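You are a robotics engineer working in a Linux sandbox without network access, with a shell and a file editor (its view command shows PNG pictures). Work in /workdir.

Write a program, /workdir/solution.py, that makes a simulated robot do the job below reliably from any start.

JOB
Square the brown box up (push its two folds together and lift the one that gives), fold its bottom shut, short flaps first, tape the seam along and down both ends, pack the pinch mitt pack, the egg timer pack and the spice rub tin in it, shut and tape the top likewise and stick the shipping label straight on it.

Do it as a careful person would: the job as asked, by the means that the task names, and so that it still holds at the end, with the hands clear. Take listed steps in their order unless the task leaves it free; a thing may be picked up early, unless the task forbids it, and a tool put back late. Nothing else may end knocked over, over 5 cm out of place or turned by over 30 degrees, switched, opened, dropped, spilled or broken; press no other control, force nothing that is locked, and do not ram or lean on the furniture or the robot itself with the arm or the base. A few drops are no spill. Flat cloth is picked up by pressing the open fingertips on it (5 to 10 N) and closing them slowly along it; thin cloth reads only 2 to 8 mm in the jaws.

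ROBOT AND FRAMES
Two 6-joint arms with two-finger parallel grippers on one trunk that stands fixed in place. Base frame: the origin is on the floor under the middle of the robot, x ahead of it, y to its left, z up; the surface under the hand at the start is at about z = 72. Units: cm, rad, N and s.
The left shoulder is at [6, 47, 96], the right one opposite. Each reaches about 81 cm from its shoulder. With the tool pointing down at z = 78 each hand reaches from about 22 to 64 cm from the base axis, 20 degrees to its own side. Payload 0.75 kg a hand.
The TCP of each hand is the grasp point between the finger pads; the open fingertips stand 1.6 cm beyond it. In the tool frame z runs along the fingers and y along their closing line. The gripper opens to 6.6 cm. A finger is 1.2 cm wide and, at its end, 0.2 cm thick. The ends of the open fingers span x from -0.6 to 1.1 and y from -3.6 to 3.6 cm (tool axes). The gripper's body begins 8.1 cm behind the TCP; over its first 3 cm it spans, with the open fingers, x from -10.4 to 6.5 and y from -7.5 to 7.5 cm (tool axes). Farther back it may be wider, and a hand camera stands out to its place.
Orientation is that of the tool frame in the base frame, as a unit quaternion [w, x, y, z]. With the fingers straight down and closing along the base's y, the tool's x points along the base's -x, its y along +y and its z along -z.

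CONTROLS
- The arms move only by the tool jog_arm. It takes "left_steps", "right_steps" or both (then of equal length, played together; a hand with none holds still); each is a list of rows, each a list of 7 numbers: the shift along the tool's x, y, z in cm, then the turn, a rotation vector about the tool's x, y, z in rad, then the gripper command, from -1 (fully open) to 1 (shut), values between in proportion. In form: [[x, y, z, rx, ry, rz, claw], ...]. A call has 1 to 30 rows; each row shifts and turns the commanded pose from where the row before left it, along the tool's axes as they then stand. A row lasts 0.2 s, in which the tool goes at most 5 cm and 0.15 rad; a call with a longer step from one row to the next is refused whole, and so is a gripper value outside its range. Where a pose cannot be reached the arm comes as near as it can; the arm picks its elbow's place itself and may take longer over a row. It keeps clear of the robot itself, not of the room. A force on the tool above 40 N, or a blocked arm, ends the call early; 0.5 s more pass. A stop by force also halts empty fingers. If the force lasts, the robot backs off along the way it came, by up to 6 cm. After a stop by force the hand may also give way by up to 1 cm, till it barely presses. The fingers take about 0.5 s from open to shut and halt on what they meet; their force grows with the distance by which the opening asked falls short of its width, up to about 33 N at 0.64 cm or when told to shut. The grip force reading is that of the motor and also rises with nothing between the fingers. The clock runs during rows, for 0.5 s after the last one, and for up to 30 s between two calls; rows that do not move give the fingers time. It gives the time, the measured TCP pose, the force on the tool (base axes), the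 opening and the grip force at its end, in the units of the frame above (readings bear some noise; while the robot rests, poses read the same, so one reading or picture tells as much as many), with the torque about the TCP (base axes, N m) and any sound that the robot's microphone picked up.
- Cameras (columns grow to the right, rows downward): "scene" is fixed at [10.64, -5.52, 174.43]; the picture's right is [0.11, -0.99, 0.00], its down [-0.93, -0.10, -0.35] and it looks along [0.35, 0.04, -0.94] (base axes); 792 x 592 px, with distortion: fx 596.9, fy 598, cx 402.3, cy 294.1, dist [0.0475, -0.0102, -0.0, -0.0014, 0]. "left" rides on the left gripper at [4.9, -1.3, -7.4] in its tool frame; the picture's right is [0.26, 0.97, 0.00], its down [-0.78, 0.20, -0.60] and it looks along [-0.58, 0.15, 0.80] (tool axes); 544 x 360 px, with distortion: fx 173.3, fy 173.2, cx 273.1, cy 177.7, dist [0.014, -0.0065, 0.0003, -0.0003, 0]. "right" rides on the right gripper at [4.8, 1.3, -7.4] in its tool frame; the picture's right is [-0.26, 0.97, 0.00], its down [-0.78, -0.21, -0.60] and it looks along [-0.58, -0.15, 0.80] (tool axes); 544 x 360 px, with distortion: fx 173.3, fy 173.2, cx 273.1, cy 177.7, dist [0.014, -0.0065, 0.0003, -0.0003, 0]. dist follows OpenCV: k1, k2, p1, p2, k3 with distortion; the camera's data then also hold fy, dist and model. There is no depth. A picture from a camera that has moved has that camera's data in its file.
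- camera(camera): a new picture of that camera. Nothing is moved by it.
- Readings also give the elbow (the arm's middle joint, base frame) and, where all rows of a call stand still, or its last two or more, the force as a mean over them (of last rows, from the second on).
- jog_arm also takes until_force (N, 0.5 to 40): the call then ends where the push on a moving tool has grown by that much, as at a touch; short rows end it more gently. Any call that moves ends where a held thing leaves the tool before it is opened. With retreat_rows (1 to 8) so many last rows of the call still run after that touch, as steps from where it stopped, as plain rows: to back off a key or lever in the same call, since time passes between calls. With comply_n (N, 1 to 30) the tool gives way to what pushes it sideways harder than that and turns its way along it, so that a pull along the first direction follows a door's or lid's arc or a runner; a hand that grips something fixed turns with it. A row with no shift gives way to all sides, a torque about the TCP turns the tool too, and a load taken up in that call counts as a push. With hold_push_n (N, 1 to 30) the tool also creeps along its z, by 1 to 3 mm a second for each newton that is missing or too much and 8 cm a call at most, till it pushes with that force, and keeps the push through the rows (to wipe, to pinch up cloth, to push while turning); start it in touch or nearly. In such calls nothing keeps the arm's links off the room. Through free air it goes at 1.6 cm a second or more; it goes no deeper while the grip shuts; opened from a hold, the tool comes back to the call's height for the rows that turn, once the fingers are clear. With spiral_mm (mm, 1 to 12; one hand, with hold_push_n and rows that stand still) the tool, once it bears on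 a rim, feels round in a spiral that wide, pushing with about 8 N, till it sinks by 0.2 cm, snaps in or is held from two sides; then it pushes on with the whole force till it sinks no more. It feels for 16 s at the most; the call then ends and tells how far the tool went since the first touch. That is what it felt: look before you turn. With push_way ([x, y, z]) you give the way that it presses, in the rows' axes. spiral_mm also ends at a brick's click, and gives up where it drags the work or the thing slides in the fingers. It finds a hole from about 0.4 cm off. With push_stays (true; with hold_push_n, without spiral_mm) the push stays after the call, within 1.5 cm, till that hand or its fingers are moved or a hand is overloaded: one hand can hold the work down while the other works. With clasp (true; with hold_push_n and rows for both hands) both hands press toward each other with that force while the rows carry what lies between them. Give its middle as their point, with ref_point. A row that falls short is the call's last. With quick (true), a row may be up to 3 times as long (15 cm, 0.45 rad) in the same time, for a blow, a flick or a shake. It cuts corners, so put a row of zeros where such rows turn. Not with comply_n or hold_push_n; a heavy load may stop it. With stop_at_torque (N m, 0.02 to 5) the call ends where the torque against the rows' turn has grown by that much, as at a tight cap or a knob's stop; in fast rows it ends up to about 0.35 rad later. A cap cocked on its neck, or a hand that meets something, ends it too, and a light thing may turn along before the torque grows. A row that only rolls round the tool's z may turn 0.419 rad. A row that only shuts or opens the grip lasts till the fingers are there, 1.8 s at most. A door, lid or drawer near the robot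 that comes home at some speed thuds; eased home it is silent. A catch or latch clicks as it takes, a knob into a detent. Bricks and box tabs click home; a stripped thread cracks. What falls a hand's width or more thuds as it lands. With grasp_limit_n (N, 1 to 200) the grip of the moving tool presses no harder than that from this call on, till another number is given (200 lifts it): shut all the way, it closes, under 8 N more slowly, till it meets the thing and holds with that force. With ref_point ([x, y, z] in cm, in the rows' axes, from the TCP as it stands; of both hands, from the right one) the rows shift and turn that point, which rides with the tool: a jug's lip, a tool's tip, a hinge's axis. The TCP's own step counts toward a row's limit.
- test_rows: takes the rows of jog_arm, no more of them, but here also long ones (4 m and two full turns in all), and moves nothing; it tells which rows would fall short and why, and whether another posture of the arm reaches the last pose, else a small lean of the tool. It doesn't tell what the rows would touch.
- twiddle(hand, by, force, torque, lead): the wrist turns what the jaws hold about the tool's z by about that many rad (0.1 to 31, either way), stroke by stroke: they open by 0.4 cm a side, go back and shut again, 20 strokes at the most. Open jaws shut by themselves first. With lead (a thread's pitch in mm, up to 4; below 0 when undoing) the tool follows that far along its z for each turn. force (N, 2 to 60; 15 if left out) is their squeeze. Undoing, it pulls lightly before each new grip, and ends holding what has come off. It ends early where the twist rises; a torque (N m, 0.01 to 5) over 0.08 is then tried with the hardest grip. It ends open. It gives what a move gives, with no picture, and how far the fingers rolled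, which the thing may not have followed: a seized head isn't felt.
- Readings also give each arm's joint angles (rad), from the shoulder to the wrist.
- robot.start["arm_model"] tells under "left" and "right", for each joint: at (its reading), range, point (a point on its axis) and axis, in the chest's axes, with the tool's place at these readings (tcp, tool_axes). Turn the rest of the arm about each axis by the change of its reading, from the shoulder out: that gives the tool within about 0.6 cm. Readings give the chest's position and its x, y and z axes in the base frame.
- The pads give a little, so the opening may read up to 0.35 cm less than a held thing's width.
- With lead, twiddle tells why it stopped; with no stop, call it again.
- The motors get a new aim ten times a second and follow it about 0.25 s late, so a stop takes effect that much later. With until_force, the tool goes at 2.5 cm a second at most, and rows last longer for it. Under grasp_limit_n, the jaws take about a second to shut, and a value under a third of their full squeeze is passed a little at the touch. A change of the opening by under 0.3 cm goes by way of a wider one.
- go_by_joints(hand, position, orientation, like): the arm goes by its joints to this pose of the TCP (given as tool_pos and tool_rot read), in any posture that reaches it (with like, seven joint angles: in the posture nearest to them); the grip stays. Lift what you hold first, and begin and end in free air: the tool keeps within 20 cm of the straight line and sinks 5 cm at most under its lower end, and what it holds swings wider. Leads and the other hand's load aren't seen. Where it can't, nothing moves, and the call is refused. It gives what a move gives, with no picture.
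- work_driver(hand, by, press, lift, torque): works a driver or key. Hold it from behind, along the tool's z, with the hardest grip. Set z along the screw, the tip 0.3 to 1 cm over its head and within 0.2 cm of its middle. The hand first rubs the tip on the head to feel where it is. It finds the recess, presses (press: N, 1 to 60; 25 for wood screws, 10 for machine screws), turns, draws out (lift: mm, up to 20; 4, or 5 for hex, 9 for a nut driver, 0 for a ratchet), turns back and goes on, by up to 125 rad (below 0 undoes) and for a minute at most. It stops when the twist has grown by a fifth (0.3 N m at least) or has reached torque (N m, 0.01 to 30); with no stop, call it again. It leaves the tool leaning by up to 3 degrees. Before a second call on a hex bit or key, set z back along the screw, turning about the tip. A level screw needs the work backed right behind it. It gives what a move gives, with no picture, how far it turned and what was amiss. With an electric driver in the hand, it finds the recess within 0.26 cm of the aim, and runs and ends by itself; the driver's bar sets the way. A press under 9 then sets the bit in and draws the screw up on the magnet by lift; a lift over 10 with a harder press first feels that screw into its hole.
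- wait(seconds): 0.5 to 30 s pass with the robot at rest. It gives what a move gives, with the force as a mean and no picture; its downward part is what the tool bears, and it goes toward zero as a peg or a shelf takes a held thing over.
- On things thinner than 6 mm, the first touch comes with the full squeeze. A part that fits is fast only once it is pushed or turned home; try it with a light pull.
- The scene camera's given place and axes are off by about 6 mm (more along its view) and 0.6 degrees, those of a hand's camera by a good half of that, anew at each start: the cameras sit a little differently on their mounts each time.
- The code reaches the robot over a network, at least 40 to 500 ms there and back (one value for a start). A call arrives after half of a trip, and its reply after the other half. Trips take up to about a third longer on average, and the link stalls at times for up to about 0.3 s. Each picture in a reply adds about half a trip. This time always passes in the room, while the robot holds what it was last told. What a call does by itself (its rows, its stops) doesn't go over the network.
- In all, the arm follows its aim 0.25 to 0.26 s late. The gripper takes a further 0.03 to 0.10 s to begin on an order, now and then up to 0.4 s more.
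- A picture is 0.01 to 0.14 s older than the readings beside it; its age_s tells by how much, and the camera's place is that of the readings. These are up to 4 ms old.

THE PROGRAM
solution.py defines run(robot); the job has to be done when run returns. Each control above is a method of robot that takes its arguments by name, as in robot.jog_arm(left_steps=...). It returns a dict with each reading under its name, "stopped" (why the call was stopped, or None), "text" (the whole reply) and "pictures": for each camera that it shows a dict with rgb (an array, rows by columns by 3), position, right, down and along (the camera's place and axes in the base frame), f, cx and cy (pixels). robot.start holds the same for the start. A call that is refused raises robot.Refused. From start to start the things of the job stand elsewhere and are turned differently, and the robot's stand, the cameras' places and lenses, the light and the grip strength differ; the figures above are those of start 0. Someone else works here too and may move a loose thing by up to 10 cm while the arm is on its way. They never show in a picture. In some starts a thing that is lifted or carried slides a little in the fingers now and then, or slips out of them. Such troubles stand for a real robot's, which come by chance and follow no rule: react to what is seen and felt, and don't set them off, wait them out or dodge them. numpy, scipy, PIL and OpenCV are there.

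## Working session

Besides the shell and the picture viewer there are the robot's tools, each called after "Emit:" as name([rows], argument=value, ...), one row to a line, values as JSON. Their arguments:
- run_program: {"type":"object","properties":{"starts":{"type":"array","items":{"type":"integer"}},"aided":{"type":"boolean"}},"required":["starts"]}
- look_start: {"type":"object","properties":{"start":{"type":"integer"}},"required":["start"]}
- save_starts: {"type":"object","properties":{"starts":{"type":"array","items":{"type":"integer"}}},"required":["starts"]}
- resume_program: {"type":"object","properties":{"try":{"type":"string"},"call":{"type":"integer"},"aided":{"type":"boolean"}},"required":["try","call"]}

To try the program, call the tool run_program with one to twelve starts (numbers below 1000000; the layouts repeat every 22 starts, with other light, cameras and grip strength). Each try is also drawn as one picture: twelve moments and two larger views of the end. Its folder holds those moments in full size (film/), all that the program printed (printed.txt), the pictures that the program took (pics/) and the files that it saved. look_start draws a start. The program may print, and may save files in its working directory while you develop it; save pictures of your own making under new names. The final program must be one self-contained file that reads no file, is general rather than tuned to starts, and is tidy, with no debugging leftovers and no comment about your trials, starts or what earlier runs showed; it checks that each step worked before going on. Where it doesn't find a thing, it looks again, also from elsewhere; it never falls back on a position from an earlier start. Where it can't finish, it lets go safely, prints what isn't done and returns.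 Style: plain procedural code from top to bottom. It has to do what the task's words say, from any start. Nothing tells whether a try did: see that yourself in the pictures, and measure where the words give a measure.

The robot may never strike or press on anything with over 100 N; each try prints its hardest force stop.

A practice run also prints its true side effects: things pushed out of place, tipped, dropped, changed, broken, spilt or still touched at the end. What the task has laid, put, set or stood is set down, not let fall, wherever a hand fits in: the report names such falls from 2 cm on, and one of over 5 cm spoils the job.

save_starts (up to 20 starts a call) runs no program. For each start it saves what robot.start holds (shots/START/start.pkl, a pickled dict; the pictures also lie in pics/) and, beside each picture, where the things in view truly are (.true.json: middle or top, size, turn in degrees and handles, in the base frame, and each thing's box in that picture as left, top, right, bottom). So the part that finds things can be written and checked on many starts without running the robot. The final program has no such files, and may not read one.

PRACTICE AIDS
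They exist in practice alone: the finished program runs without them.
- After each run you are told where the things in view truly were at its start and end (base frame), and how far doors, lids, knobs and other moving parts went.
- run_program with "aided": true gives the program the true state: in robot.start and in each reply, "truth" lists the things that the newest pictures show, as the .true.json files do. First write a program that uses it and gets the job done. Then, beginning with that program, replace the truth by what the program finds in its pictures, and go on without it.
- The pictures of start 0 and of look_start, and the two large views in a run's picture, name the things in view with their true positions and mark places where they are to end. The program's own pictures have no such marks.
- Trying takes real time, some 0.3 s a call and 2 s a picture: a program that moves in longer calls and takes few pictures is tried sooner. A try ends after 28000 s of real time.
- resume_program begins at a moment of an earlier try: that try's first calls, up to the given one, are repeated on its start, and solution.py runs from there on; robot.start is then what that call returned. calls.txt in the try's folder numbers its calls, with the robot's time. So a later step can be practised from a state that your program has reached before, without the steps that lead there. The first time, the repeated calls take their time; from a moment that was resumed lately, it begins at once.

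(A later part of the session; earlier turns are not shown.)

View /workdir/view/v.png

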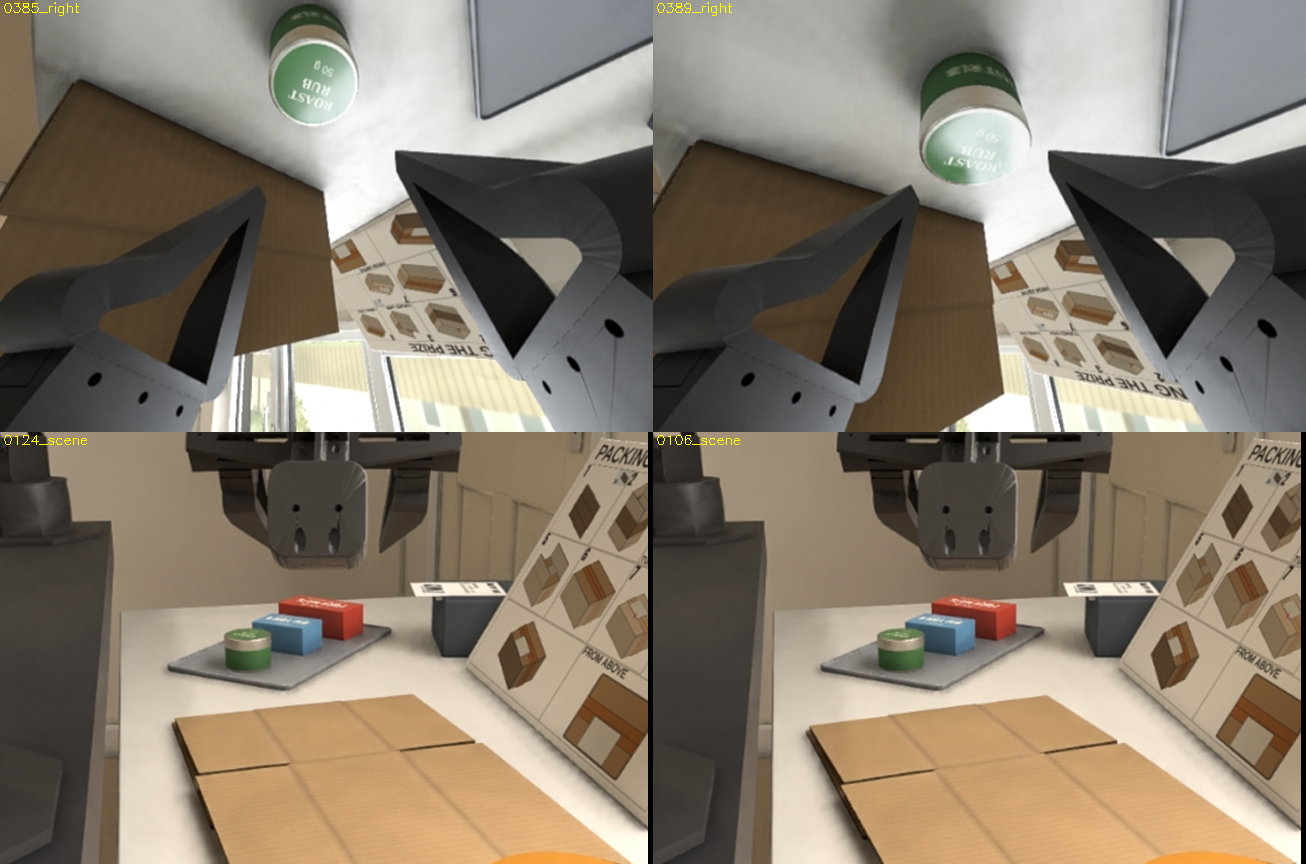

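```bash
cd /workdir; wc -l src/*; cat src/40_flat.py
```

```text
   154 src/10_geo.py
   250 src/20_move.py
   162 src/25_plan.py
   318 src/30_see.py
   176 src/35_things.py
    77 src/37_boxsee.py
    83 src/40_flat.py
    61 src/45_survey.py
   242 src/50_square.py
   300 src/55_box.py
   331 src/60_gun.py
   148 src/65_pack.py
   115 src/70_label.py
    83 src/90_run.py
  2500 total
# ---------------------------------------------------------------- the flat box, and measuring the arms against it

def flat_edges():
    """The edges of the flat box's upper layer: x from the lower long wall's middle toward the right fold."""
    edges = []
    for s in (1, -1):
        for a, b, outward in (((-11.6, 12.8), (3.6, 12.8), (0, 1)), ((4.4, 13.15), (27.6, 13.15), (0, 1)),
                              ((-11.7, 5.5), (-11.7, 12.6), (-1, 0)), ((27.7, 5.5), (27.7, 13), (1, 0)),
                              ((3.72, 5.5), (3.72, 12.6), (1, 0)), ((4.28, 5.5), (4.28, 12.6), (-1, 0))):
            ends = [(x, y * s, np.interp(x, (-12, 4), (0.78, 1.3))) for x, y in (a, b)]
            edges.append((*ends, (outward[0], outward[1] * s, 0)))
    return edge_points(edges)


FLAT = flat_edges()


def flat_shape(place):
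    return drawn(FLAT, rz(place[2]), V(place[0], place[1], TABLE))


def find_flat(cams, near, span, most):
    place = search(cams, flat_shape, LIT_CARD, near, span, turns(most, 3), 1.3)
    place, _, hits, share, _ = fit_edges(cams, flat_shape, place, (3, 3, 0.1), CARD, (12, 8, 5, 3, 2))
    told('flat', place, hits, share)
    return place if hits > 70 and share > 0.6 else None


def note_flat(place):
    S['box'], S['stance'] = place, 'flat'
    R, at = standing(place, 0.7)
    S['room']['box'] = [block(at + R[:, 0] * 8, (40.4, 26.4, 1.4), R)]


def camera_against_flat(cam, place):
    """How a camera's given pose has to be shifted and turned to see the flat box at this place."""
    hand, best = cam['name'] != 'scene', None
    for reaches in ((8, 5, 3, 2, 2), (18, 12, 8, 5, 3, 2, 2), (32, 24, 16, 10, 6, 3, 2, 2)):
        _, errors, hits, share, information = fit_edges([cam], lambda _: flat_shape(place), [], [], CARD,
                                                        reaches, (1.5, 0.06) if hand else (1.5, 0.015))
        if best is None or hits > best[0]:
            best = hits, share, nudged(cam, errors[0]), information
        if share > 0.85:
            break
    hits, share, real, information = best
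    if hits < 70 or share < 0.6:
        return None
    given = cam['given']
    R = sum(np.outer(real[k], given[k]) for k in ('right', 'down', 'along'))
    shift = real['position'] - given['pivot'] - R @ (given['position'] - given['pivot'])
    floor = np.diag(np.repeat((0.15, 0.004) if hand else (0.03, 0.0005), 3) ** 2)
    weight = np.linalg.cholesky(np.linalg.inv(np.linalg.inv(information) + floor)).T
    return dict(name=cam['name'], joints=given.get('joints'), pivot=given['pivot'], place=place,
                shift=shift, turn=R, weight=weight)


ERROR_SPREAD = np.r_[np.radians([0.8, 0.8, 1.2, 2.5, 0.8, 1.8]), [0.6] * 3, [0.018] * 3, [0.2] * 3, [0.005] * 3]


def calibrate(views, place):
    """Finds the box's place and the errors of both arms and the scene camera that agree with all views."""
    spread = np.r_[[20, 20, 1], ERROR_SPREAD, ERROR_SPREAD, [0.5] * 3, [0.008] * 3]
    start = np.r_[place, np.zeros(42)]

    def misses(x):
        out = [(x - start) / spread]
        for view in views:
            R = rz(x[2] - view['place'][2])
            pivot = R @ (view['pivot'] + view['shift'] - V(*view['place'][:2], 0)) + V(x[0], x[1], 0)
            if view['name'] == 'scene':
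                model = x[39:]
            else:
                model = hand_error(view['name'], view['joints'], x[3:21] if view['name'] == 'left' else x[21:39])
            miss = view['weight'] @ np.r_[pivot - view['pivot'] - model[:3], rotvec(R @ view['turn']) - model[3:]]
            out.append(miss / (1 + miss @ miss / 40) ** 0.25)
        return np.concatenate(out)

    guess = np.r_[place, S['error']['left'], S['error']['right'], S['error']['scene']]
    x = least_squares(misses, guess, x_scale=spread, max_nfev=12).x
    S['error'] = {'left': x[3:21], 'right': x[21:39], 'scene': x[39:]}
    return x[:3]
```

```bash
cd /workdir; cat src/55_box.py
```

```text
# ---------------------------------------------------------------- turning the box and creasing its flaps

RIMS = {'upside down': 18.3, 'upright': 10.5}  # how high the hinges of the upper flaps are
CROSSWISE = V(0, 0, -np.pi / 2)


def footprint(place, near=LONG, far=LONG, half=WIDE):
    """Points round the foot of the box, and a little way up its walls."""
    R, at = standing(place)
    ring = edge_points(ring_edges(rectangle(-near, far, -half, half)), 2)[0]
    ring = np.vstack([ring, rectangle(-near, far, -half, half)]) @ R.T + at
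    return np.vstack([ring + UP * z for z in (0.4, 6)])


def best_place(wanted, xs, ys, headings, ease_at, margin=2.0):
    """The place nearest to a wanted one where the box stands free and the arms work with ease, or else the best."""
    places = [V(x, y, np.radians(heading)) for x in xs for y in ys for heading in headings]
    around, best = room(['table', 'box']), (0, None)
    for place in sorted(places, key=lambda place: np.linalg.norm((place - wanted) * V(1, 1, 25))):
        free = clearance(footprint(place), around) / margin
        if free > best[0] + 0.03:
            best = max(best, (min(free, ease_at(place)), place), key=lambda entry: entry[0])
        if best[0] > 0.8:
            break
    if best[1] is None:
        raise Trouble('there is no room for the box')
    note('   place', round(best[0], 2), best[1][:2], np.degrees(best[1][2]).round())
    return best[1]


def wall_grasp(hand, style, point, heading, swing, out):
    """An open hand with one fingertip so far out from a point and the other, which keeps the wall square, a little more."""
    lean, offset, side = style
    along = rz(heading)[:, 0]
    outward = along * SIDE[hand]
    radial = UP * cosd(swing + offset) + np.cross(UP, along) * sind(swing + offset)
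    spread = np.cross(radial, along)
    R = turn(np.cross(spread, outward), 3) @ frame(-outward * cosd(lean) - radial * sind(lean), side * SIDE[hand] * spread)
    return at_tip(point + outward * out, R, -3.4 * side * SIDE[hand])


def clasp_plan(hand, stops):
    """The arguments of choose for one hand's way through stops, the arguments of wall_grasp."""
    styles = [(lean, offset, side) for lean in (40, 48, 32, 24) for offset in (0, -12, 12) for side in (1, -1)]
    return hand, lambda style: [wall_grasp(hand, style, *stop) for stop in stops], styles, ['box'], 6.6


def clasp_along(stops, legs):
    """Clasps the box by its long walls with both open hands and takes it through stops.

    Each leg tells up to which stop a move goes, and at what pace.
    """
    ways, first = {}, 2
    for hand in HANDS:
        plan = clasp_plan(hand, stops)
        style, q = choose(*plan)
        travel(hand, q, 6.6)
        ways[hand] = plan[1](style)
    check_box_unmoved()
    move(**both(lambda hand: ways[hand][1]), step=1.5)
    settle(*HANDS)
    for last, step in legs:
        move(**both(lambda hand: ways[hand][first:last + 1]), step=step, twist=0.1)
        th('clasp %d' % last)
        first = last + 1


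def turning_stops(place, goal, start, end, near, low=0.0):
    """The stops that clasp the box, let it swing near end up as it rises, and set it down at goal.

    start and end tell how far it reaches below its middle before and after; the fingertips are so much
    nearer and lower than the middle, so that it hangs straight under them.
    """
    def stop(angle, lift, out):
        at = place + (goal - place) * angle / 90 + CROSSWISE
        middle, _, across = box_axes(at)
        height = (start - low) * cosd(angle) + (end + near) * sind(angle)
        point = middle - across * np.interp(angle, (0, 90), (near, low)) + UP * (height + lift)
        return point, at[2], angle - 45, WIDE + 0.4 + out

    top = np.hypot(start - low, end + near) - end - near + 1.5
    stops = [stop(0, 0, 4.5), stop(0, 0, 2), stop(0, 0, -1.3)] + [stop(angle, 1.5, -1.3) for angle in range(10, 61, 10)]
    return stops + [stop(75, top + 0.3, -1.3), stop(90, top, -1.3), stop(90, -0.2, -1.3), stop(90, -0.2, 2.5)]


def shove_box(goal):
    """Slides the box to a place between both hands."""
    def stop(place, out):
        return box_axes(place)[0] + UP * (RIMS[S['stance']] - 3.5), place[2] - np.pi / 2, 0, WIDE + 0.4 + out

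    stops = [stop(S['box'], out) for out in (4.5, 2, -1.5)] + [stop(goal, -1.5), stop(goal, 2.5)]
    clasp_along(stops, ((2, 0.6), (3, 0.8), (4, 0.6)))


def tip_up(place, goal):
    """Pinches the upper near flap of the lying box, tips the box up over its far edge, and stands it at goal."""
    ends = [np.r_[(box_axes(at)[0] + box_axes(at)[2] * far)[:2], at[2]] for at, far in ((place, HIGH + FLAP), (goal, -WIDE))]

    def pinch(style, angle, share=1, lift=0):
        pitch, swing, side = style
        R, edge = standing(ends[0] + (ends[1] - ends[0]) * share, lift)
        point = edge + R @ turn((1, 0, 0), -angle) @ V(0, 2 - 2 * (HIGH + FLAP), 2 * WIDE - 0.2)
        return at_tip(point, R @ turn((1, 0, 0), -max(angle, pitch)) @ frame(V(-sind(swing), cosd(swing), 0), UP * side))

    def way(style):
        stops = ((0, 0, 0), (8, 0, 0), (16, 0, 0), (24, 0.05, 1), (32, 0.25, 2.5), (42, 0.55, 2.5), (52, 0.85, 2.5), (60, 1, 2),
                 (64,), (72,), (81,), (90,))
        tools = [pinch(style, *stop) for stop in stops]
        return [shifted(tools[0], -tools[0][1][:, 2] * 5), *tools, shifted(tools[-1], -tools[-1][1][:, 2] * 6)]

    styles = [(pitch, swing, side) for pitch in (15, 22, 30) for swing in (30, 15, 38, 0) for side in (1, -1)]
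    style, q = choose('right', way, styles, ['box'], 4.0)
    tools = way(style)
    park('left')
    travel('right', q, 4.0)
    check_box_unmoved()
    settle('right')
    move(right=tools[1], step=1)
    set_grip('right', 1.7)
    move(right=tools[2:4], step=1)
    set_grip('right', 0)
    th('pinched')
    check_grip('right', 'flap', 0.1, 1.5)
    move(right=tools[4:9], step=1.2, twist=0.08)
    th('tip 60')
    move(right=tools[9:-1], step=0.8, twist=0.08)
    th('tip 90')
    set_grip('right', 4.0)
    move(right=tools[-1], step=1.5)


def turn_box(goal, stance, action):
    """Turns the box a quarter over into a stance, unless an earlier go has done so."""
    before, after = (S['box'], S['stance']), (box_numbers(goal), stance)
    if S['goes'] and find_box(before, after):
        return
    action(S['box'][:3], goal)
    if find_box(after, before):
        raise Trouble('the box did not turn over')


def stand_upside_down():
    turn_box(short_flap_place(RIMS['upside down']), 'upside down', tip_up)


def quarter_turn(stance, x, *measures):
    """Turns the box over its far edge between both hands, and stands it about so far ahead."""
    def ease_at(goal):
        stops = turning_stops(S['box'][:3], goal, *measures)
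        return 0.3 + min(best_option(*clasp_plan(hand, stops))[0] for hand in HANDS)

    def swing(place, goal):
        clasp_along(turning_stops(place, goal, *measures), ((2, 0.6), (5, 1), (8, 1), (10, 1), (11, 0.6), (12, 0.6)))

    turn_box(best_place(V(x, max(S['box'][1], -15), 0), (x, x - 1.5), range(-20, -10), (0, 6), ease_at), stance, swing)


def stand_on_end():
    quarter_turn('on its end', 40, HIGH + FLAP + 0.1, LONG, 8, 1.35)


def stand_upright():
    quarter_turn('upright', 37, LONG, HIGH + 0.4, 3.5)


def slide_box(goal):
    """Pinches a long flap with the right hand and slides the box to a place, keeping it off what stands around."""
    start, rim, around = S['box'][:3], RIMS[S['stance']], room(['table', 'box'])

    def route(aside):
        stops = [start, start + aside, goal + aside, goal]
        return [a + (b - a) * k / 8 for a, b in zip(stops, stops[1:]) for k in range(1, 9) if (b - a).any()]

    def free(aside):
        return min(2, *[clearance(footprint(at), around) for at in route(aside)[2:-2]]) - 0.05 * np.linalg.norm(aside)

    places = route(max((V(x, y, 0) for x in (0, 2) for y in (0, -1.5, -3, -4.5, -6, 2)), key=free))

    def pinch(at, side, height=0.0):
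        middle, _, across = box_axes(at)
        return middle - across * 8.2 + UP * (rim + FLAP - 1.6 + height), frame(-UP, side * across)

    def way(side):
        return [pinch(start, side, 5), pinch(start, side)] + [pinch(at, side) for at in places] + [pinch(goal, side, 5)]

    side, q = choose('right', way, (1, -1), ['box'], 5.0)
    travel('right', q, 5.0)
    check_box_unmoved()
    settle('right')
    move(right=way(side)[1], step=1.2)
    set_grip('right', 0)
    check_grip('right', 'flap', 0.1, 1.5)
    move(right=way(side)[2:-1], step=1.0, twist=0.08)
    show('slid', ['right'])
    set_grip('right', 4.0)
    move(right=way(side)[-1], step=1.5)


def bring_box(goal, within=1.2, degrees=3):
    """Slides the box, as often as it takes, to a place."""
    for _ in range(3):
        off = S['box'][:3] - goal
        if np.hypot(*off[:2]) < within and abs(off[2]) < np.radians(degrees):
            return
        (slide_box if S['box'][6:].max() < np.radians(15) else shove_box)(goal)
        find_box((np.r_[goal, S['box'][3:]], S['stance']), (S['box'], S['stance']))


def flap_push(place, rim, short, hand, style, angle, off=0.0):
    """The tool pose with the fingertips on a flap that is folded by this angle, or so far off it."""
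    (middle, along, across), (roll, aside) = box_axes(place), style
    outward = (along if short else -across) * SIDE[hand]
    flap, face = UP * cosd(angle) - outward * sind(angle), outward * cosd(angle) + UP * sind(angle)
    if short:
        hinge, radius = outward * np.interp(angle, (90, 155), (12, 11.5)) + UP * (rim - 0.6), 4.2
    else:
        hinge, radius = outward * 8 + UP * (rim - 0.2), np.interp(angle, (0, 12, 45, 90), (7.2, 6.5, 5.5, 5.8))
    R = frame(leaning(-outward, np.interp(angle, (0, 150), (50, 15)) if short else 45), np.cross(outward, UP))
    return at_tip(middle + hinge + np.cross(UP, outward) * aside + flap * radius + face * (0.75 + off), R @ rz(np.radians(roll)))


FOLDS = {True: (0, 15, 30, 45, 60, 90, 120, 155), False: (0, 6, 12, 18, 24, 30, 37, 45, 55, 65, 77, 91)}


def fold_plan(place, rim, short, hand):
    """The arguments of choose for one hand's part in folding the short or the long flaps.

    On a short flap the hand is rolled and set aside, so that its body goes down between the standing long flaps.
    """
    def way(style):
        pushes = [flap_push(place, rim, short, hand, style, *stop) for stop in [(0, 3), (0, 2)] + [(a,) for a in FOLDS[short]]]
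        return [shifted(pushes[0], UP * 4)] + pushes[1:]

    if short:
        return hand, way, ((145, -1.2), (-145, 1.2), (30, 0.5), (-30, -0.5)), ['box'], 1.0
    return hand, way, ((0, 0), (180, 0)), ['box'], 3.0


def fold_ease(place, rim, short):
    return min(best_option(*fold_plan(place, rim, short, hand))[0] for hand in HANDS)


def short_flap_place(rim):
    wanted = V(38, np.clip(S['box'][1], -15, -10), np.radians(-88))
    return best_place(wanted, (35, 36.5, 38), range(-21, -7), (-88, -82, -76, -70), lambda place: fold_ease(place, rim, True))


def fold(short):
    """Folds the short or the long pair of flaps, one with each hand, and holds them till the creases have set.

    The short flaps are bent well past shut, so that they stay down; the long ones come back to half shut.
    On these the fingertips slide toward the hinges as they push, which presses the box on the table.
    """
    place, rim, angles, styles = S['box'][:3], RIMS[S['stance']], FOLDS[short], {}

    def pushing(hand, *stop):
        return flap_push(place, rim, short, hand, styles[hand], *stop)

    for hand in HANDS:
        plan = fold_plan(place, rim, short, hand)
        styles[hand], q = choose(*plan)
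        travel(hand, q, plan[-1])
    check_box_unmoved()
    move(**both(lambda hand: pushing(hand, 0, 2)), step=1.5)
    settle(*HANDS)
    for last, angle in zip(angles[:1] + angles, angles):
        move(**both(lambda hand: [pushing(hand, a) for a in np.linspace(last, angle, 4)[1:]]), step=0.6)
        bear_up(*HANDS, reach=0 if short else np.interp(angle, (37, 55, 75), (3.3, 1.0, 0)))
    th('folded')
    relax(*HANDS)
    if short and max(pose(hand)[0][2] - aim(hand)[0][2] for hand in HANDS) > 2:
        raise Trouble('a short flap does not go down')
    S['robot'].wait(seconds=30)
    back = (135, 115, 95, 75) if short else (75, 55, 40)
    move(**both(lambda hand: [pushing(hand, a) for a in back] + [pushing(hand, back[-1], 11 if short else 5)]), step=1.5)


def fold_short_flaps():
    rim = RIMS[S['stance']]
    if S['goes']:
        find_box((S['box'], S['stance']))
    if fold_ease(S['box'], rim, True) < 0.25 or abs(S['box'][0] - 37) > 4.5:
        bring_box(short_flap_place(rim), 1.5, 5)
    fold(True)
    if find_box(*[(np.r_[S['box'][:4], np.radians([*short, 0, 0])], S['stance']) for short in ((90, 90), (0, 90), (90, 0))]):
        raise Trouble('a short flap still stands')


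def fold_long_flaps():
    if S['goes']:
        find_box((S['box'], S['stance']))
        if S['box'][6:].max() < np.radians(15):
            fold_short_flaps()
    bring_box(taping_place(RIMS[S['stance']]), 1.2 + S['goes'], 3 + 2 * S['goes'])
    fold(False)
    find_box(*[(np.r_[S['box'][:4], np.radians([90, 90, *long])], S['stance']) for long in ((50, 50), (10, 50), (50, 10), (10, 10))])
    if S['box'][6:].min() < np.radians(35):
        raise Trouble('a long flap does not stay half shut')
```

```bash
cd /workdir; cat src/50_square.py
```

```text
# ---------------------------------------------------------------- squaring the box up
# The flat box's place is the middle of its lower long wall, and the heading from its left fold to its right one.

TIP_CORNERS = V(*[(x, y, 1.6) for x in (-0.35, 0.85) for y in (-0.2, 0.2)])


def from_shoulder(hand, point, lean, swing, roll):
    """Tool axes that lean from the hand's shoulder toward a point, or by a swing to one side of it."""
    toward = rz(np.radians(swing)) @ unit((point - shoulder(hand)) * V(1, 1, 0))
    return frame(leaning(toward, lean), np.cross(UP, toward)) @ rz(np.radians(roll))


def drag_flat(place, goal):
    """Presses on the flat box and drags it toward another place: with both hands, or with the one that reaches it.

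    The fingers stay nearly upright, for only then do the pads bear on the card.
    """
    def way(hand, style):
        spots = []
        for k in range(7):
            middle, along, across = box_axes(place + (goal - place) * k / 6)
            spots.append(middle + along * style[0] + across * style[1] + UP * (1.35 + 0.2 * SIDE[hand]))
        R = from_shoulder(hand, spots[3], *style[2:])
        return [at_tip(spot, R) for spot in [spots[0] + UP * 5] + spots + [spots[-1] + UP * 5]]

    def plan(hand, stations):
        styles = [(station, side, lean, swing, roll) for swing in (0, -25, 25) for side in (0, 4, -4, 9, -9)
                  for station in stations for lean in (22, 12) for roll in (0, 60, -60)]
        return hand, lambda style: way(hand, style), styles, ['table', 'box'], 0

    plans = [plan('left', [-9]), plan('right', [19, 14])]
    if best_option(*plans[0])[0] < 0.15:
        plans = [plan('right', [6])]
    ways = {}
    for hand, *rest in plans:
        style, q = choose(hand, *rest)
        ways[hand] = way(hand, style)
        travel(hand, q, 0)
    check_unmoved('flat box', flat_shape, CARD, place)
    move(**{hand: shifted(way[1], UP * 0.8) for hand, way in ways.items()}, step=1.5)
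    settle(*ways)

    def pressed(hand, tool, drag):
        pull = unit(ways[hand][-2][0] - ways[hand][1][0])
        return pressing(hand, tool, tool[0] + tool[1][:, 2] * 1.6, pull * drag - UP * 6)

    move(**{hand: pressed(hand, way[1], 0) for hand, way in ways.items()}, step=0.5)
    move(**{hand: [pressed(hand, tool, 3) for tool in way[1:-1]] for hand, way in ways.items()}, step=0.8, rest=2)
    show('dragged', list(ways))
    move(**{hand: way[-2:] for hand, way in ways.items()}, step=1)


def ridge(angle):
    """Where the right fold is, along the box and above the table, when the end walls stand at this angle."""
    return 12 + 16 * cosd(angle), 0.4 + 16 * sind(angle)


def hook(place, style, x, z):
    """The right hand, 5 cm open, with its outer fingertip at a point and the other one above the box."""
    lean, side, offset = style
    middle, along, across = box_axes(place)
    return at_tip(middle + along * x + across * offset + UP * z, frame(leaning(-along, lean), along * side), 2.5 * side)


def anchor(place, style, x, z):
    """The shut left hand with its foremost corner so far along the box and its lowest one so high."""
    lean, azimuth, roll, offset = style
    middle, along, across = box_axes(place)
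    toward = rz(place[2] + np.radians(azimuth))[:, 0]
    R = frame(leaning(toward, lean), np.cross(UP, toward)) @ rz(np.radians(roll))
    corners = TIP_CORNERS @ R.T
    foremost = corners[(corners @ along).argmax()]
    return middle + along * x + across * offset + UP * z - V(*foremost[:2], corners[:, 2].min()), R


def anchor_style(place):
    """The best way to set the left hand against its fold, and how steeply the wall may rise beside it."""
    middle, along, _ = box_axes(place)
    blocks, best, body = room(['table', 'box']), (-np.inf, None, 0), hand_points('left', 0)
    for style in itertools.product((22, 30, 38, 44), (0, 20, -20, 40, -40), range(0, 360, 30), (0, 3, -3)):
        p, R = anchor(place, style, -12.9, 0)
        corners, points = (np.split(np.vstack([TIP_CORNERS, body[body[:, 2] < 0]]) @ R.T + p - middle, [4]))
        inward, up = points @ along + 12.9, points[:, 2]
        steepest = np.degrees(np.arctan2(up, inward))[np.hypot(inward, up) < 17.5].min()
        merit = min(steepest - 95, 0) - 0.04 * abs(style[1]) - 0.6 * abs(style[3])
        if corners[(corners @ along).argmax(), 2] < 0.5 and up.min() > 1 and merit > best[0]:
            score = ease('left', from_above((p, R), 6) + [(p - along * 2 + UP * 8, R)], blocks, 0)[0]
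            if score > 0.15:
                best = max(best, (merit - 15 * max(0, 0.7 - score), style, steepest), key=lambda entry: entry[0])
    note('   anchor', best)
    if best[1] is None:
        raise Trouble('the left hand cannot get at the fold of the box')
    return best[1:]


def flat_points(place, angles=(2,)):
    """Points round the box as it lies on its side with its end walls at these angles."""
    points = []
    for angle in angles:
        x, z = ridge(angle)
        corners = V((-12.3, 0.4), (12, 0.4), (x, z), (x - 24, z), (-12.3, 0.4))
        points += [(u, v, w) for a, b in zip(corners, corners[1:]) for u, w in np.linspace(a, b, 10, endpoint=False)
                   for v in np.linspace(-13.2, 13.2, 7)]
    return V(*points) @ rz(place[2]).T + V(place[0], place[1], TABLE)


def flat_berth(place, gain):
    """The nearest place where the flat box has room to open and both hands have room at its folds, if it gains so much."""
    around, things = room(['table', 'box']), [one for name in SIZES for one in S['room'][name]]
    least = min(0.5, clearance(flat_points(place), around))

    def merit(goal):
        middle, along, _ = box_axes(goal)
        left, hooks = middle - along * 12 + UP * 0.5, [hook(goal, (9, -1, offset), 28.8, 0) for offset in (0, -3, 3)]
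        margins = [(66 - np.linalg.norm((left - shoulder('left'))[:2])) / 4, (22 - abs(np.degrees(goal[2]) + 87)) / 10,
                   clearance(left[None], S['room']['tray']) / 3, clearance(left[None], things) / 8,
                   max(clearance(hand_points('right', 5) @ R.T + p, S['room']['gun']) for p, R in hooks) / 2]
        if min(margins) > 0:
            margins.append(clearance(flat_points(goal, (2, 60, 100, 135)), around) / 1.5 + 0.2)
        return min(1, *margins) - 0.1 * np.maximum(1 - V(*margins), 0).sum() - 0.008 * np.linalg.norm((goal - place) * V(1, 1, 20))

    goals = [V(x, y, np.radians(heading)) for x in range(34, 45, 2) for y in range(-26, -3) for heading in (-96, -90, -84, -78)]
    for goal in sorted(goals, key=merit, reverse=True):
        if merit(goal) < merit(place) + gain * np.clip(merit(place) + 0.6, 0.3, 1):
            return place
        passes = min(clearance(flat_points(place + (goal - place) * k / 5), around) for k in range(1, 5))
        if passes > least - 0.4 and np.linalg.norm((goal - place) * V(1, 1, 20)) > 1.8:
            note('   berth', goal, np.degrees(goal[2]), merit(goal), merit(place))
            return goal
    return place


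def square_up(place, angle, push):
    """Pushes the two folds together, lifts the right one, and bends the walls past upright so that they stay up.

    The end walls stand at an angle to begin with; push is the force that opens a flat box.
    """
    along = box_axes(place)[1]
    stance, steepest = anchor_style(place)

    def lifting_way(style):
        return from_above(hook(place, style, 28.8, 0), 7) + [hook(place, style, *ridge(a)) for a in range(10, 136, 25)]

    styles = [(lean, side, offset) for offset in (0, -3, 3) for lean in (13, 9) for side in (-1, 1)]
    style, q = choose('right', lifting_way, styles, ['table', 'box'], 5)
    edge, height = ridge(angle) if angle else (28, 0)

    def folds(out, left, right):
        return dict(left=anchor(place, stance, -12 - out, left), right=hook(place, style, edge + out, height + right))

    travel('right', joints_for('right', folds(0.9, 0, 7)['right'], q), 5)
    travel('left', ease('left', from_above(folds(0.9, 0, 0)['left'], 6), room(['table', 'box']), 0)[1], 0)
    if not angle:
        check_unmoved('flat box', flat_shape, CARD, place)
    move(**folds(0.9, 1.5, 1.8), step=1.5)
    settle(*HANDS)
    depth = V(-0.3, -0.15)
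    for _ in range(2):
        move(**folds(0.9, *depth), step=0.4, rest=2)
        floor = V(*[pose(hand)[0][2] - tool[0][2] for hand, tool in folds(0.9, 0, 0).items()])
        depth = np.minimum(depth, floor - 0.4)
        note('   floor', floor, force('right').round())
    if max(floor) > 0.9 and not angle:
        raise Trouble('a hand has come down on the box')
    low = 0 if angle else floor[1]
    under = -0.4 if angle else 0.9
    move(**folds(0.9, floor[0] + 0.12, low + under), step=0.4, rest=2)
    settle(*HANDS, within=0.1)
    move(**folds(-0.2, floor[0] + 0.12, low + under), step=0.3)
    if angle < 60:
        move(right=[hook(place, style, edge - 2, height + low + under)] + [hook(place, style, 25.2, 5)] * (not angle), step=0.4)
        inward = (aim('right')[1].T @ -along).tolist()
        move(right=aim('right'), rest=10, hold_push_n=9 if angle else push, push_way=inward)
        move(right=shifted(aim('right'), UP * (14 - max(height, 5))), step=0.35, rest=2, hold_push_n=9 if angle else push, push_way=inward)
        th('rise')
        move(right=aim('right'), rest=15, hold_push_n=7, push_way=inward)
        take_stock('right', -along * 8)
        span = np.linalg.norm(tip('right', 2.5 * style[1]) - tip('left'))
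        note('   span', span)
        if not 29 < span < 38:
            relax('right')
            move(right=[hook(place, style, 12 + 15 * cosd(a), 16 * sind(a)) for a in (35, 20, 8) if a > angle] or aim('right'), step=0.6)
            raise Trouble('the box did not open')
    shift = (pose('left')[0] - folds(0, 0, 0)['left'][0]) @ along

    def bend(angles, newtons):
        """Follows the right fold while pressing on it, which keeps the box from sliding."""
        nonlocal low
        for x, z in map(ridge, angles):
            for _ in range(3):
                tool = hook(place, style, x + shift, z + low)
                if not move(right=pressing('right', tool, tool[0], -UP * newtons), step=0.5, until_force=30):
                    break
                low += 0.3
            note('     bend', round(low, 2), pose('right')[0] - tool[0], force('right').round())
            bear_up('right', gain=0.6, reach=2.6)

    upright = steepest - 5
    bend(np.linspace(max(angle, 68), upright, 4), 3)
    bend([upright], 8)
    th('upright')
    move(left=[shifted(aim('left'), along * x + UP * z) for x, z in ((-1, 1), (-3, 8))], step=2)
    note_box(box_numbers(place), 'on its side')
    park('left')
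    bend(np.arange(upright + 5, 108, 5), 9)
    bend((112, 118, 124, 129), 6)
    th('over')
    S['robot'].wait(seconds=10)
    relax('right')
    move(right=[hook(place, style, ridge(a)[0] + shift, ridge(a)[1] + up) for a, up in ((120, 0.3), (105, 0.8), (90, 2), (84, 7))], step=1)
    take_stock('right')


def open_box():
    """Squares the box up, from flat or from where an earlier go has left it."""
    place = S['box'][:3]
    if S['stance'] == 'on its side':
        find_box(*[(box_numbers(place, skew=skew), 'on its side') for skew in (0, 20, 40, 55, 70, 85)])
        place = S['box'][:3]
    angle = 90 - np.degrees(S['box'][3]) if S['stance'] == 'on its side' else 0
    if angle < 14:
        angle = 0
        for drags_left in (4, 3, 2, 1, 0):
            middle = standing(place)[1] + 8 * rz(place[2])[:, 0]
            seen = find_flat([watch(hand, middle, 25, -105 * SIDE[hand]) for hand in HANDS] + [look('scene')], place, 12, 24)
            place = look_for('flat box', 'right', find_flat, place, 14, 45, distance=30) if seen is None else seen
            note_flat(place)
            goal = flat_berth(place, 0.55 if S['goes'] else 0.75 - 0.15 * drags_left)
            if goal is place or not drags_left:
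                break
            goal = place + (goal - place) / np.ceil(np.linalg.norm(goal - place) / 8)
            drag_flat(place, goal)
            note_flat(goal)
            place = goal
    if angle < 82:
        S['stance'] = 'on its side'
        square_up(place, angle, 15 + 3 * S['goes'])
        find_box(*[(box_numbers(place, skew=skew), 'on its side') for skew in (0, 20, 40, 55, 70, 85)])
    if abs(S['box'][3]) > np.radians(12):
        raise Trouble('the box does not stay square')
```

```bash
cd /workdir; cat src/65_pack.py; cat src/90_run.py
```

```text
# ---------------------------------------------------------------- packing

# Where each thing goes: how far across the box, how high, and the hand's lean. They stay clear of the short flaps' swing.
BERTHS = {'spice rub tin': (-3.8, 0.6, 29), 'egg timer pack': (3.8, 0.6, 28), 'pinch mitt pack': (-0.3, 4.5, 8)}


def thing_points(name, place):
    grid = V(*[(x, y, z) for x in (-0.5, 0, 0.5) for y in (-0.5, 0, 0.5) for z in (0, 1)])
    return grid * SIZES[name] @ rz(place[2]).T + place[[0, 1, 3]]


def in_box(place):
    return bool((np.abs((place - S['box'][:4])[:2] @ rz(S['box'][2])[:2, :2]) < (LONG, WIDE)).all())


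def thing_grasp(name, place, lean):
    """The tool pose that holds a thing by its long sides, the hand leaning toward the thing's heading."""
    toward = rz(place[2])[:, 0]
    return at_tip(V(place[0], place[1], place[3] + SIZES[name][2] - 2.1), frame(leaning(-toward, lean), np.cross(toward, UP)))


def best_grasp(hand, name, place, leans):
    """The ease of the best way for a hand to take a thing, the turn of the thing's heading for it, and the hand's lean."""
    blocks = room([name])
    return max((ease(hand, from_above(thing_grasp(name, place + V(0, 0, by, 0), lean)), blocks, 6.6)[0] - 0.002 * abs(lean), by, lean)
               for by in np.radians(range(0, 360, 30 if 'tin' in name else 180)) for lean in leans)


def take_thing(hand, name, lean):
    """Picks a thing up, with this lean of the hand."""
    by = V(0, 0, 0, 0)

    def above(place):
        note_thing(name, place)
        score, by[2], _ = best_grasp(hand, name, place, [lean])
        if score <= 0:
            raise Trouble('the %s hand cannot get at the %s' % (hand, name))
        return ease(hand, from_above(thing_grasp(name, place + by, lean)), room([name]), 6.6)[1], 6.6

    place = hover_over(name, hand, above, find_thing, S[name], name) + by
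    tool = thing_grasp(name, place, lean)
    move(**{hand: shifted(tool, UP * 3.5)}, step=1.5)
    settle(hand, within=0.12)
    seen = find_thing([look(hand)], place, 12, name)
    if seen is None and S['goes'] < 2:
        raise Trouble('the %s does not show between the fingers' % name)
    if seen is not None and np.hypot(*(seen - place)[:2]) > 1.5:
        raise Trouble('the %s has been moved' % name)
    move(**{hand: tool}, step=1)
    set_grip(hand, 0)
    show('at thing', [hand])
    check_grip(hand, name, SIZES[name][1] - 0.7, SIZES[name][1] + 0.3)
    del S['room'][name]
    S['held'][hand] = (thing_points(name, place) - tool[0]) @ tool[1]
    S['put back'][hand] = lambda: set_thing(hand, name, place, lean)
    move(**{hand: shifted(tool, UP * 8)}, step=1.5)
    check_grip(hand, name, SIZES[name][1] - 0.7, SIZES[name][1] + 0.3)


def set_thing(hand, name, place, lean, height=9):
    """Sets the held thing down, coming from a height."""
    way = from_above(thing_grasp(name, place + V(0, 0, 0, 0.15), lean), height)
    travel(hand, ease(hand, way)[1])
    settle(hand)
    check_grip(hand, name, SIZES[name][1] - 0.7, SIZES[name][1] + 0.3)
    if in_box(place):
        check_box_unmoved()
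    move(**{hand: shifted(way[1], UP * 1.5)}, step=1.5)
    move(**{hand: way[1]}, step=0.5, until_force=20)
    show('set', [hand])
    forget_load(hand)
    set_grip(hand, 6.6)
    note_thing(name, place)
    move(**{hand: way[0]}, step=1.5)


def relay_plan(hand, name):
    """How easily a hand can set a thing down where the right takes it well, that place, and the hand's lean."""
    blocks, best = room([name]), (0, None, None)
    leans = {lean: best_grasp(hand, name, S[name], [lean])[0] for lean in (0, 15, 30, 42, -15, 55, -30)}
    if max(leans.values()) <= 0.03:
        return best
    for x, y in sorted(itertools.product(range(30, 52, 3), range(-15, 13, 3)), key=lambda p: np.hypot(p[0] - 36, p[1] + 2)):
        for heading in np.radians(range(0, 360, 30)):
            spot = V(x, y, heading, TABLE)
            on_table = cv2.pointPolygonTest(S['known table'], (x, y), True) > 4
            if not on_table or clearance(thing_points(name, spot), room([name, 'table'])) < 1.5:
                continue
            takes = best_grasp('right', name, spot, [BERTHS[name][2]])[0]
            for lean, picks in leans.items():
                if min(takes, picks) > best[0] + 0.03:
                    sets = ease(hand, from_above(thing_grasp(name, spot, lean)), blocks, 6.6)[0]
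                    best = max(best, (min(takes, picks, sets), spot, lean), key=lambda entry: entry[0])
        if best[0] > min(0.48, max(leans.values()) - 0.04):
            break
    note('   relay', name, best)
    return best


def berth(name, box):
    """A thing's place in the box. The hand leans toward the box's middle."""
    middle, _, across = box_axes(box)
    side, height, _ = BERTHS[name]
    return V(*(middle + across * side)[:2], box[2] - np.sign(side) * np.pi / 2, TABLE + height)


def make_room_to_pack():
    """Slides the open box to the right, so that things can be passed from hand to hand on the table beside it."""
    def ease_at(place):
        ways = [from_above(thing_grasp(name, berth(name, place), BERTHS[name][2]), 21 - BERTHS[name][1]) for name in BERTHS]
        return min(ease('right', way, room(['box']), 6.6)[0] + 0.3 for way in ways)

    if S['goes']:
        find_box((S['box'], S['stance']))
    tray = footprint(S['tray'], TRAY[0] / 2, TRAY[0] / 2, TRAY[1] / 2)[:, 1].min()
    wanted = min(tray - 27, -17, *[S[name][1] - 20 for name in SIZES if name in S['room']])
    bring_box(best_place(V(38, wanted, 0), (36, 38), range(-32, -14), (0,), ease_at, 3.5), 2, 6)


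def put_in(name):
    """Puts a thing in the box; if the right hand cannot take it well where it stands, it is set down elsewhere first."""
    lean = BERTHS[name][2]
    direct = best_grasp('right', name, S[name], [lean])[0]
    if direct < 0.45:
        (score, spot, first_lean), hand = max(((relay_plan(hand, name), hand) for hand in HANDS), key=lambda plan: plan[0][0])
        if score > max(direct, 0):
            park(HANDS[hand == 'left'])
            take_thing(hand, name, first_lean)
            set_thing(hand, name, spot, first_lean)
    park('left')
    take_thing('right', name, lean)
    set_thing('right', name, berth(name, S['box']), lean, 21 - BERTHS[name][1])
    state('packed', 'right', 'scene')
    told(name, S[name])
    if contrast([look('right')], thing_shape(name, creases=False)(S[name]), TONES[name]) < 0.25:
        raise Trouble('the %s does not show in the box' % name)


def pack(name):
    if S['goes']:
        note_thing(name, look_for(name, 'left' if S[name][1] > 0 else 'right', find_thing, S[name], 14, name))
    if not in_box(S[name]):
        if S['goes']:
            make_room_to_pack()
        put_in(name)
    del S['room'][name]


# ---------------------------------------------------------------- the job

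STEPS = (('find the flat box', measure_arms),
         ('find the other things', find_everything),
         ('square the box up', open_box),
         ('stand the box upside down', stand_upside_down),
         ('fold the short bottom flaps', fold_short_flaps),
         ('fold the long bottom flaps', fold_long_flaps),
         ('tape the bottom', tape_seam),
         ('turn the box on its end', stand_on_end),
         ('stand the box upright', stand_upright),
         ('make room for packing', make_room_to_pack),
         ('pack the spice rub tin', lambda: pack('spice rub tin')),
         ('pack the egg timer pack', lambda: pack('egg timer pack')),
         ('pack the pinch mitt pack', lambda: pack('pinch mitt pack')),
         ('fold the short top flaps', fold_short_flaps),
         ('fold the long top flaps', fold_long_flaps),
         ('tape the top', tape_seam),
         ('peel the label off', take_label),
         ('stick the label on', stick_label))


def succeeds(action):
    """Runs an action and tells whether it went through; prints what was amiss."""
    try:
        action()
    except Exception as trouble:
        print('Trouble:', trouble)
        note('TROUBLE', H['n'], type(trouble).__name__, trouble, [(f.name, f.lineno) for f in traceback.extract_tb(sys.exc_info()[2])[2:]])
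        return False
    return True


def draw_back(hand):
    """Opens a hand that carries nothing, and takes it back and up from what it touches."""
    take_stock(hand)
    if hand in S['put back'] and gap(hand) < 0.5:
        forget_load(hand)
    if hand not in S['held']:
        set_grip(hand, min(6.6, gap(hand) + 1.5))
    p, R = aim(hand)
    back = p - R[:, 2] * 3 * (hand not in S['held']) + UP * 2
    for goal in (back + UP * 10, back + UP * 5, back):
        if follow(hand, straight({hand: (p, R)}, {hand: [(goal, R)]}, 1.5, 0.1)[hand], S['aim'][hand]):
            return move(**{hand: [(back, R), (goal, R)]}, step=1.5)


def back_off():
    """Gets both hands clear and puts back what they hold."""
    for hand in HANDS:
        succeeds(lambda: draw_back(hand))
    for hand in sorted(HANDS, key=lambda hand: hand in S['put back']):
        for _ in range(2):
            succeeds(S['put back'].get(hand, lambda: None))
        succeeds(lambda: park(hand))


def let_go(hand):
    """Lowers what a hand still holds until it rests on something, and lets go of it."""
    touch(hand, UP * (TABLE + 1 - tip(hand)[2]), 5)
    forget_load(hand)
    set_grip(hand, 6.6)
    draw_back(hand)
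    park(hand)


def run(robot):
    begin(robot)
    for number, (what, step) in enumerate(STEPS):
        for S['goes'] in range(4):
            if succeeds(step):
                break
            back_off()
        else:
            for hand in list(S['held']):
                succeeds(lambda: let_go(hand))
            print('Not done:', '; '.join(what for what, _ in STEPS[number:]))
            return
    for hand in HANDS:
        succeeds(lambda: park(hand))
    print('The box is packed, taped and labelled.')
```

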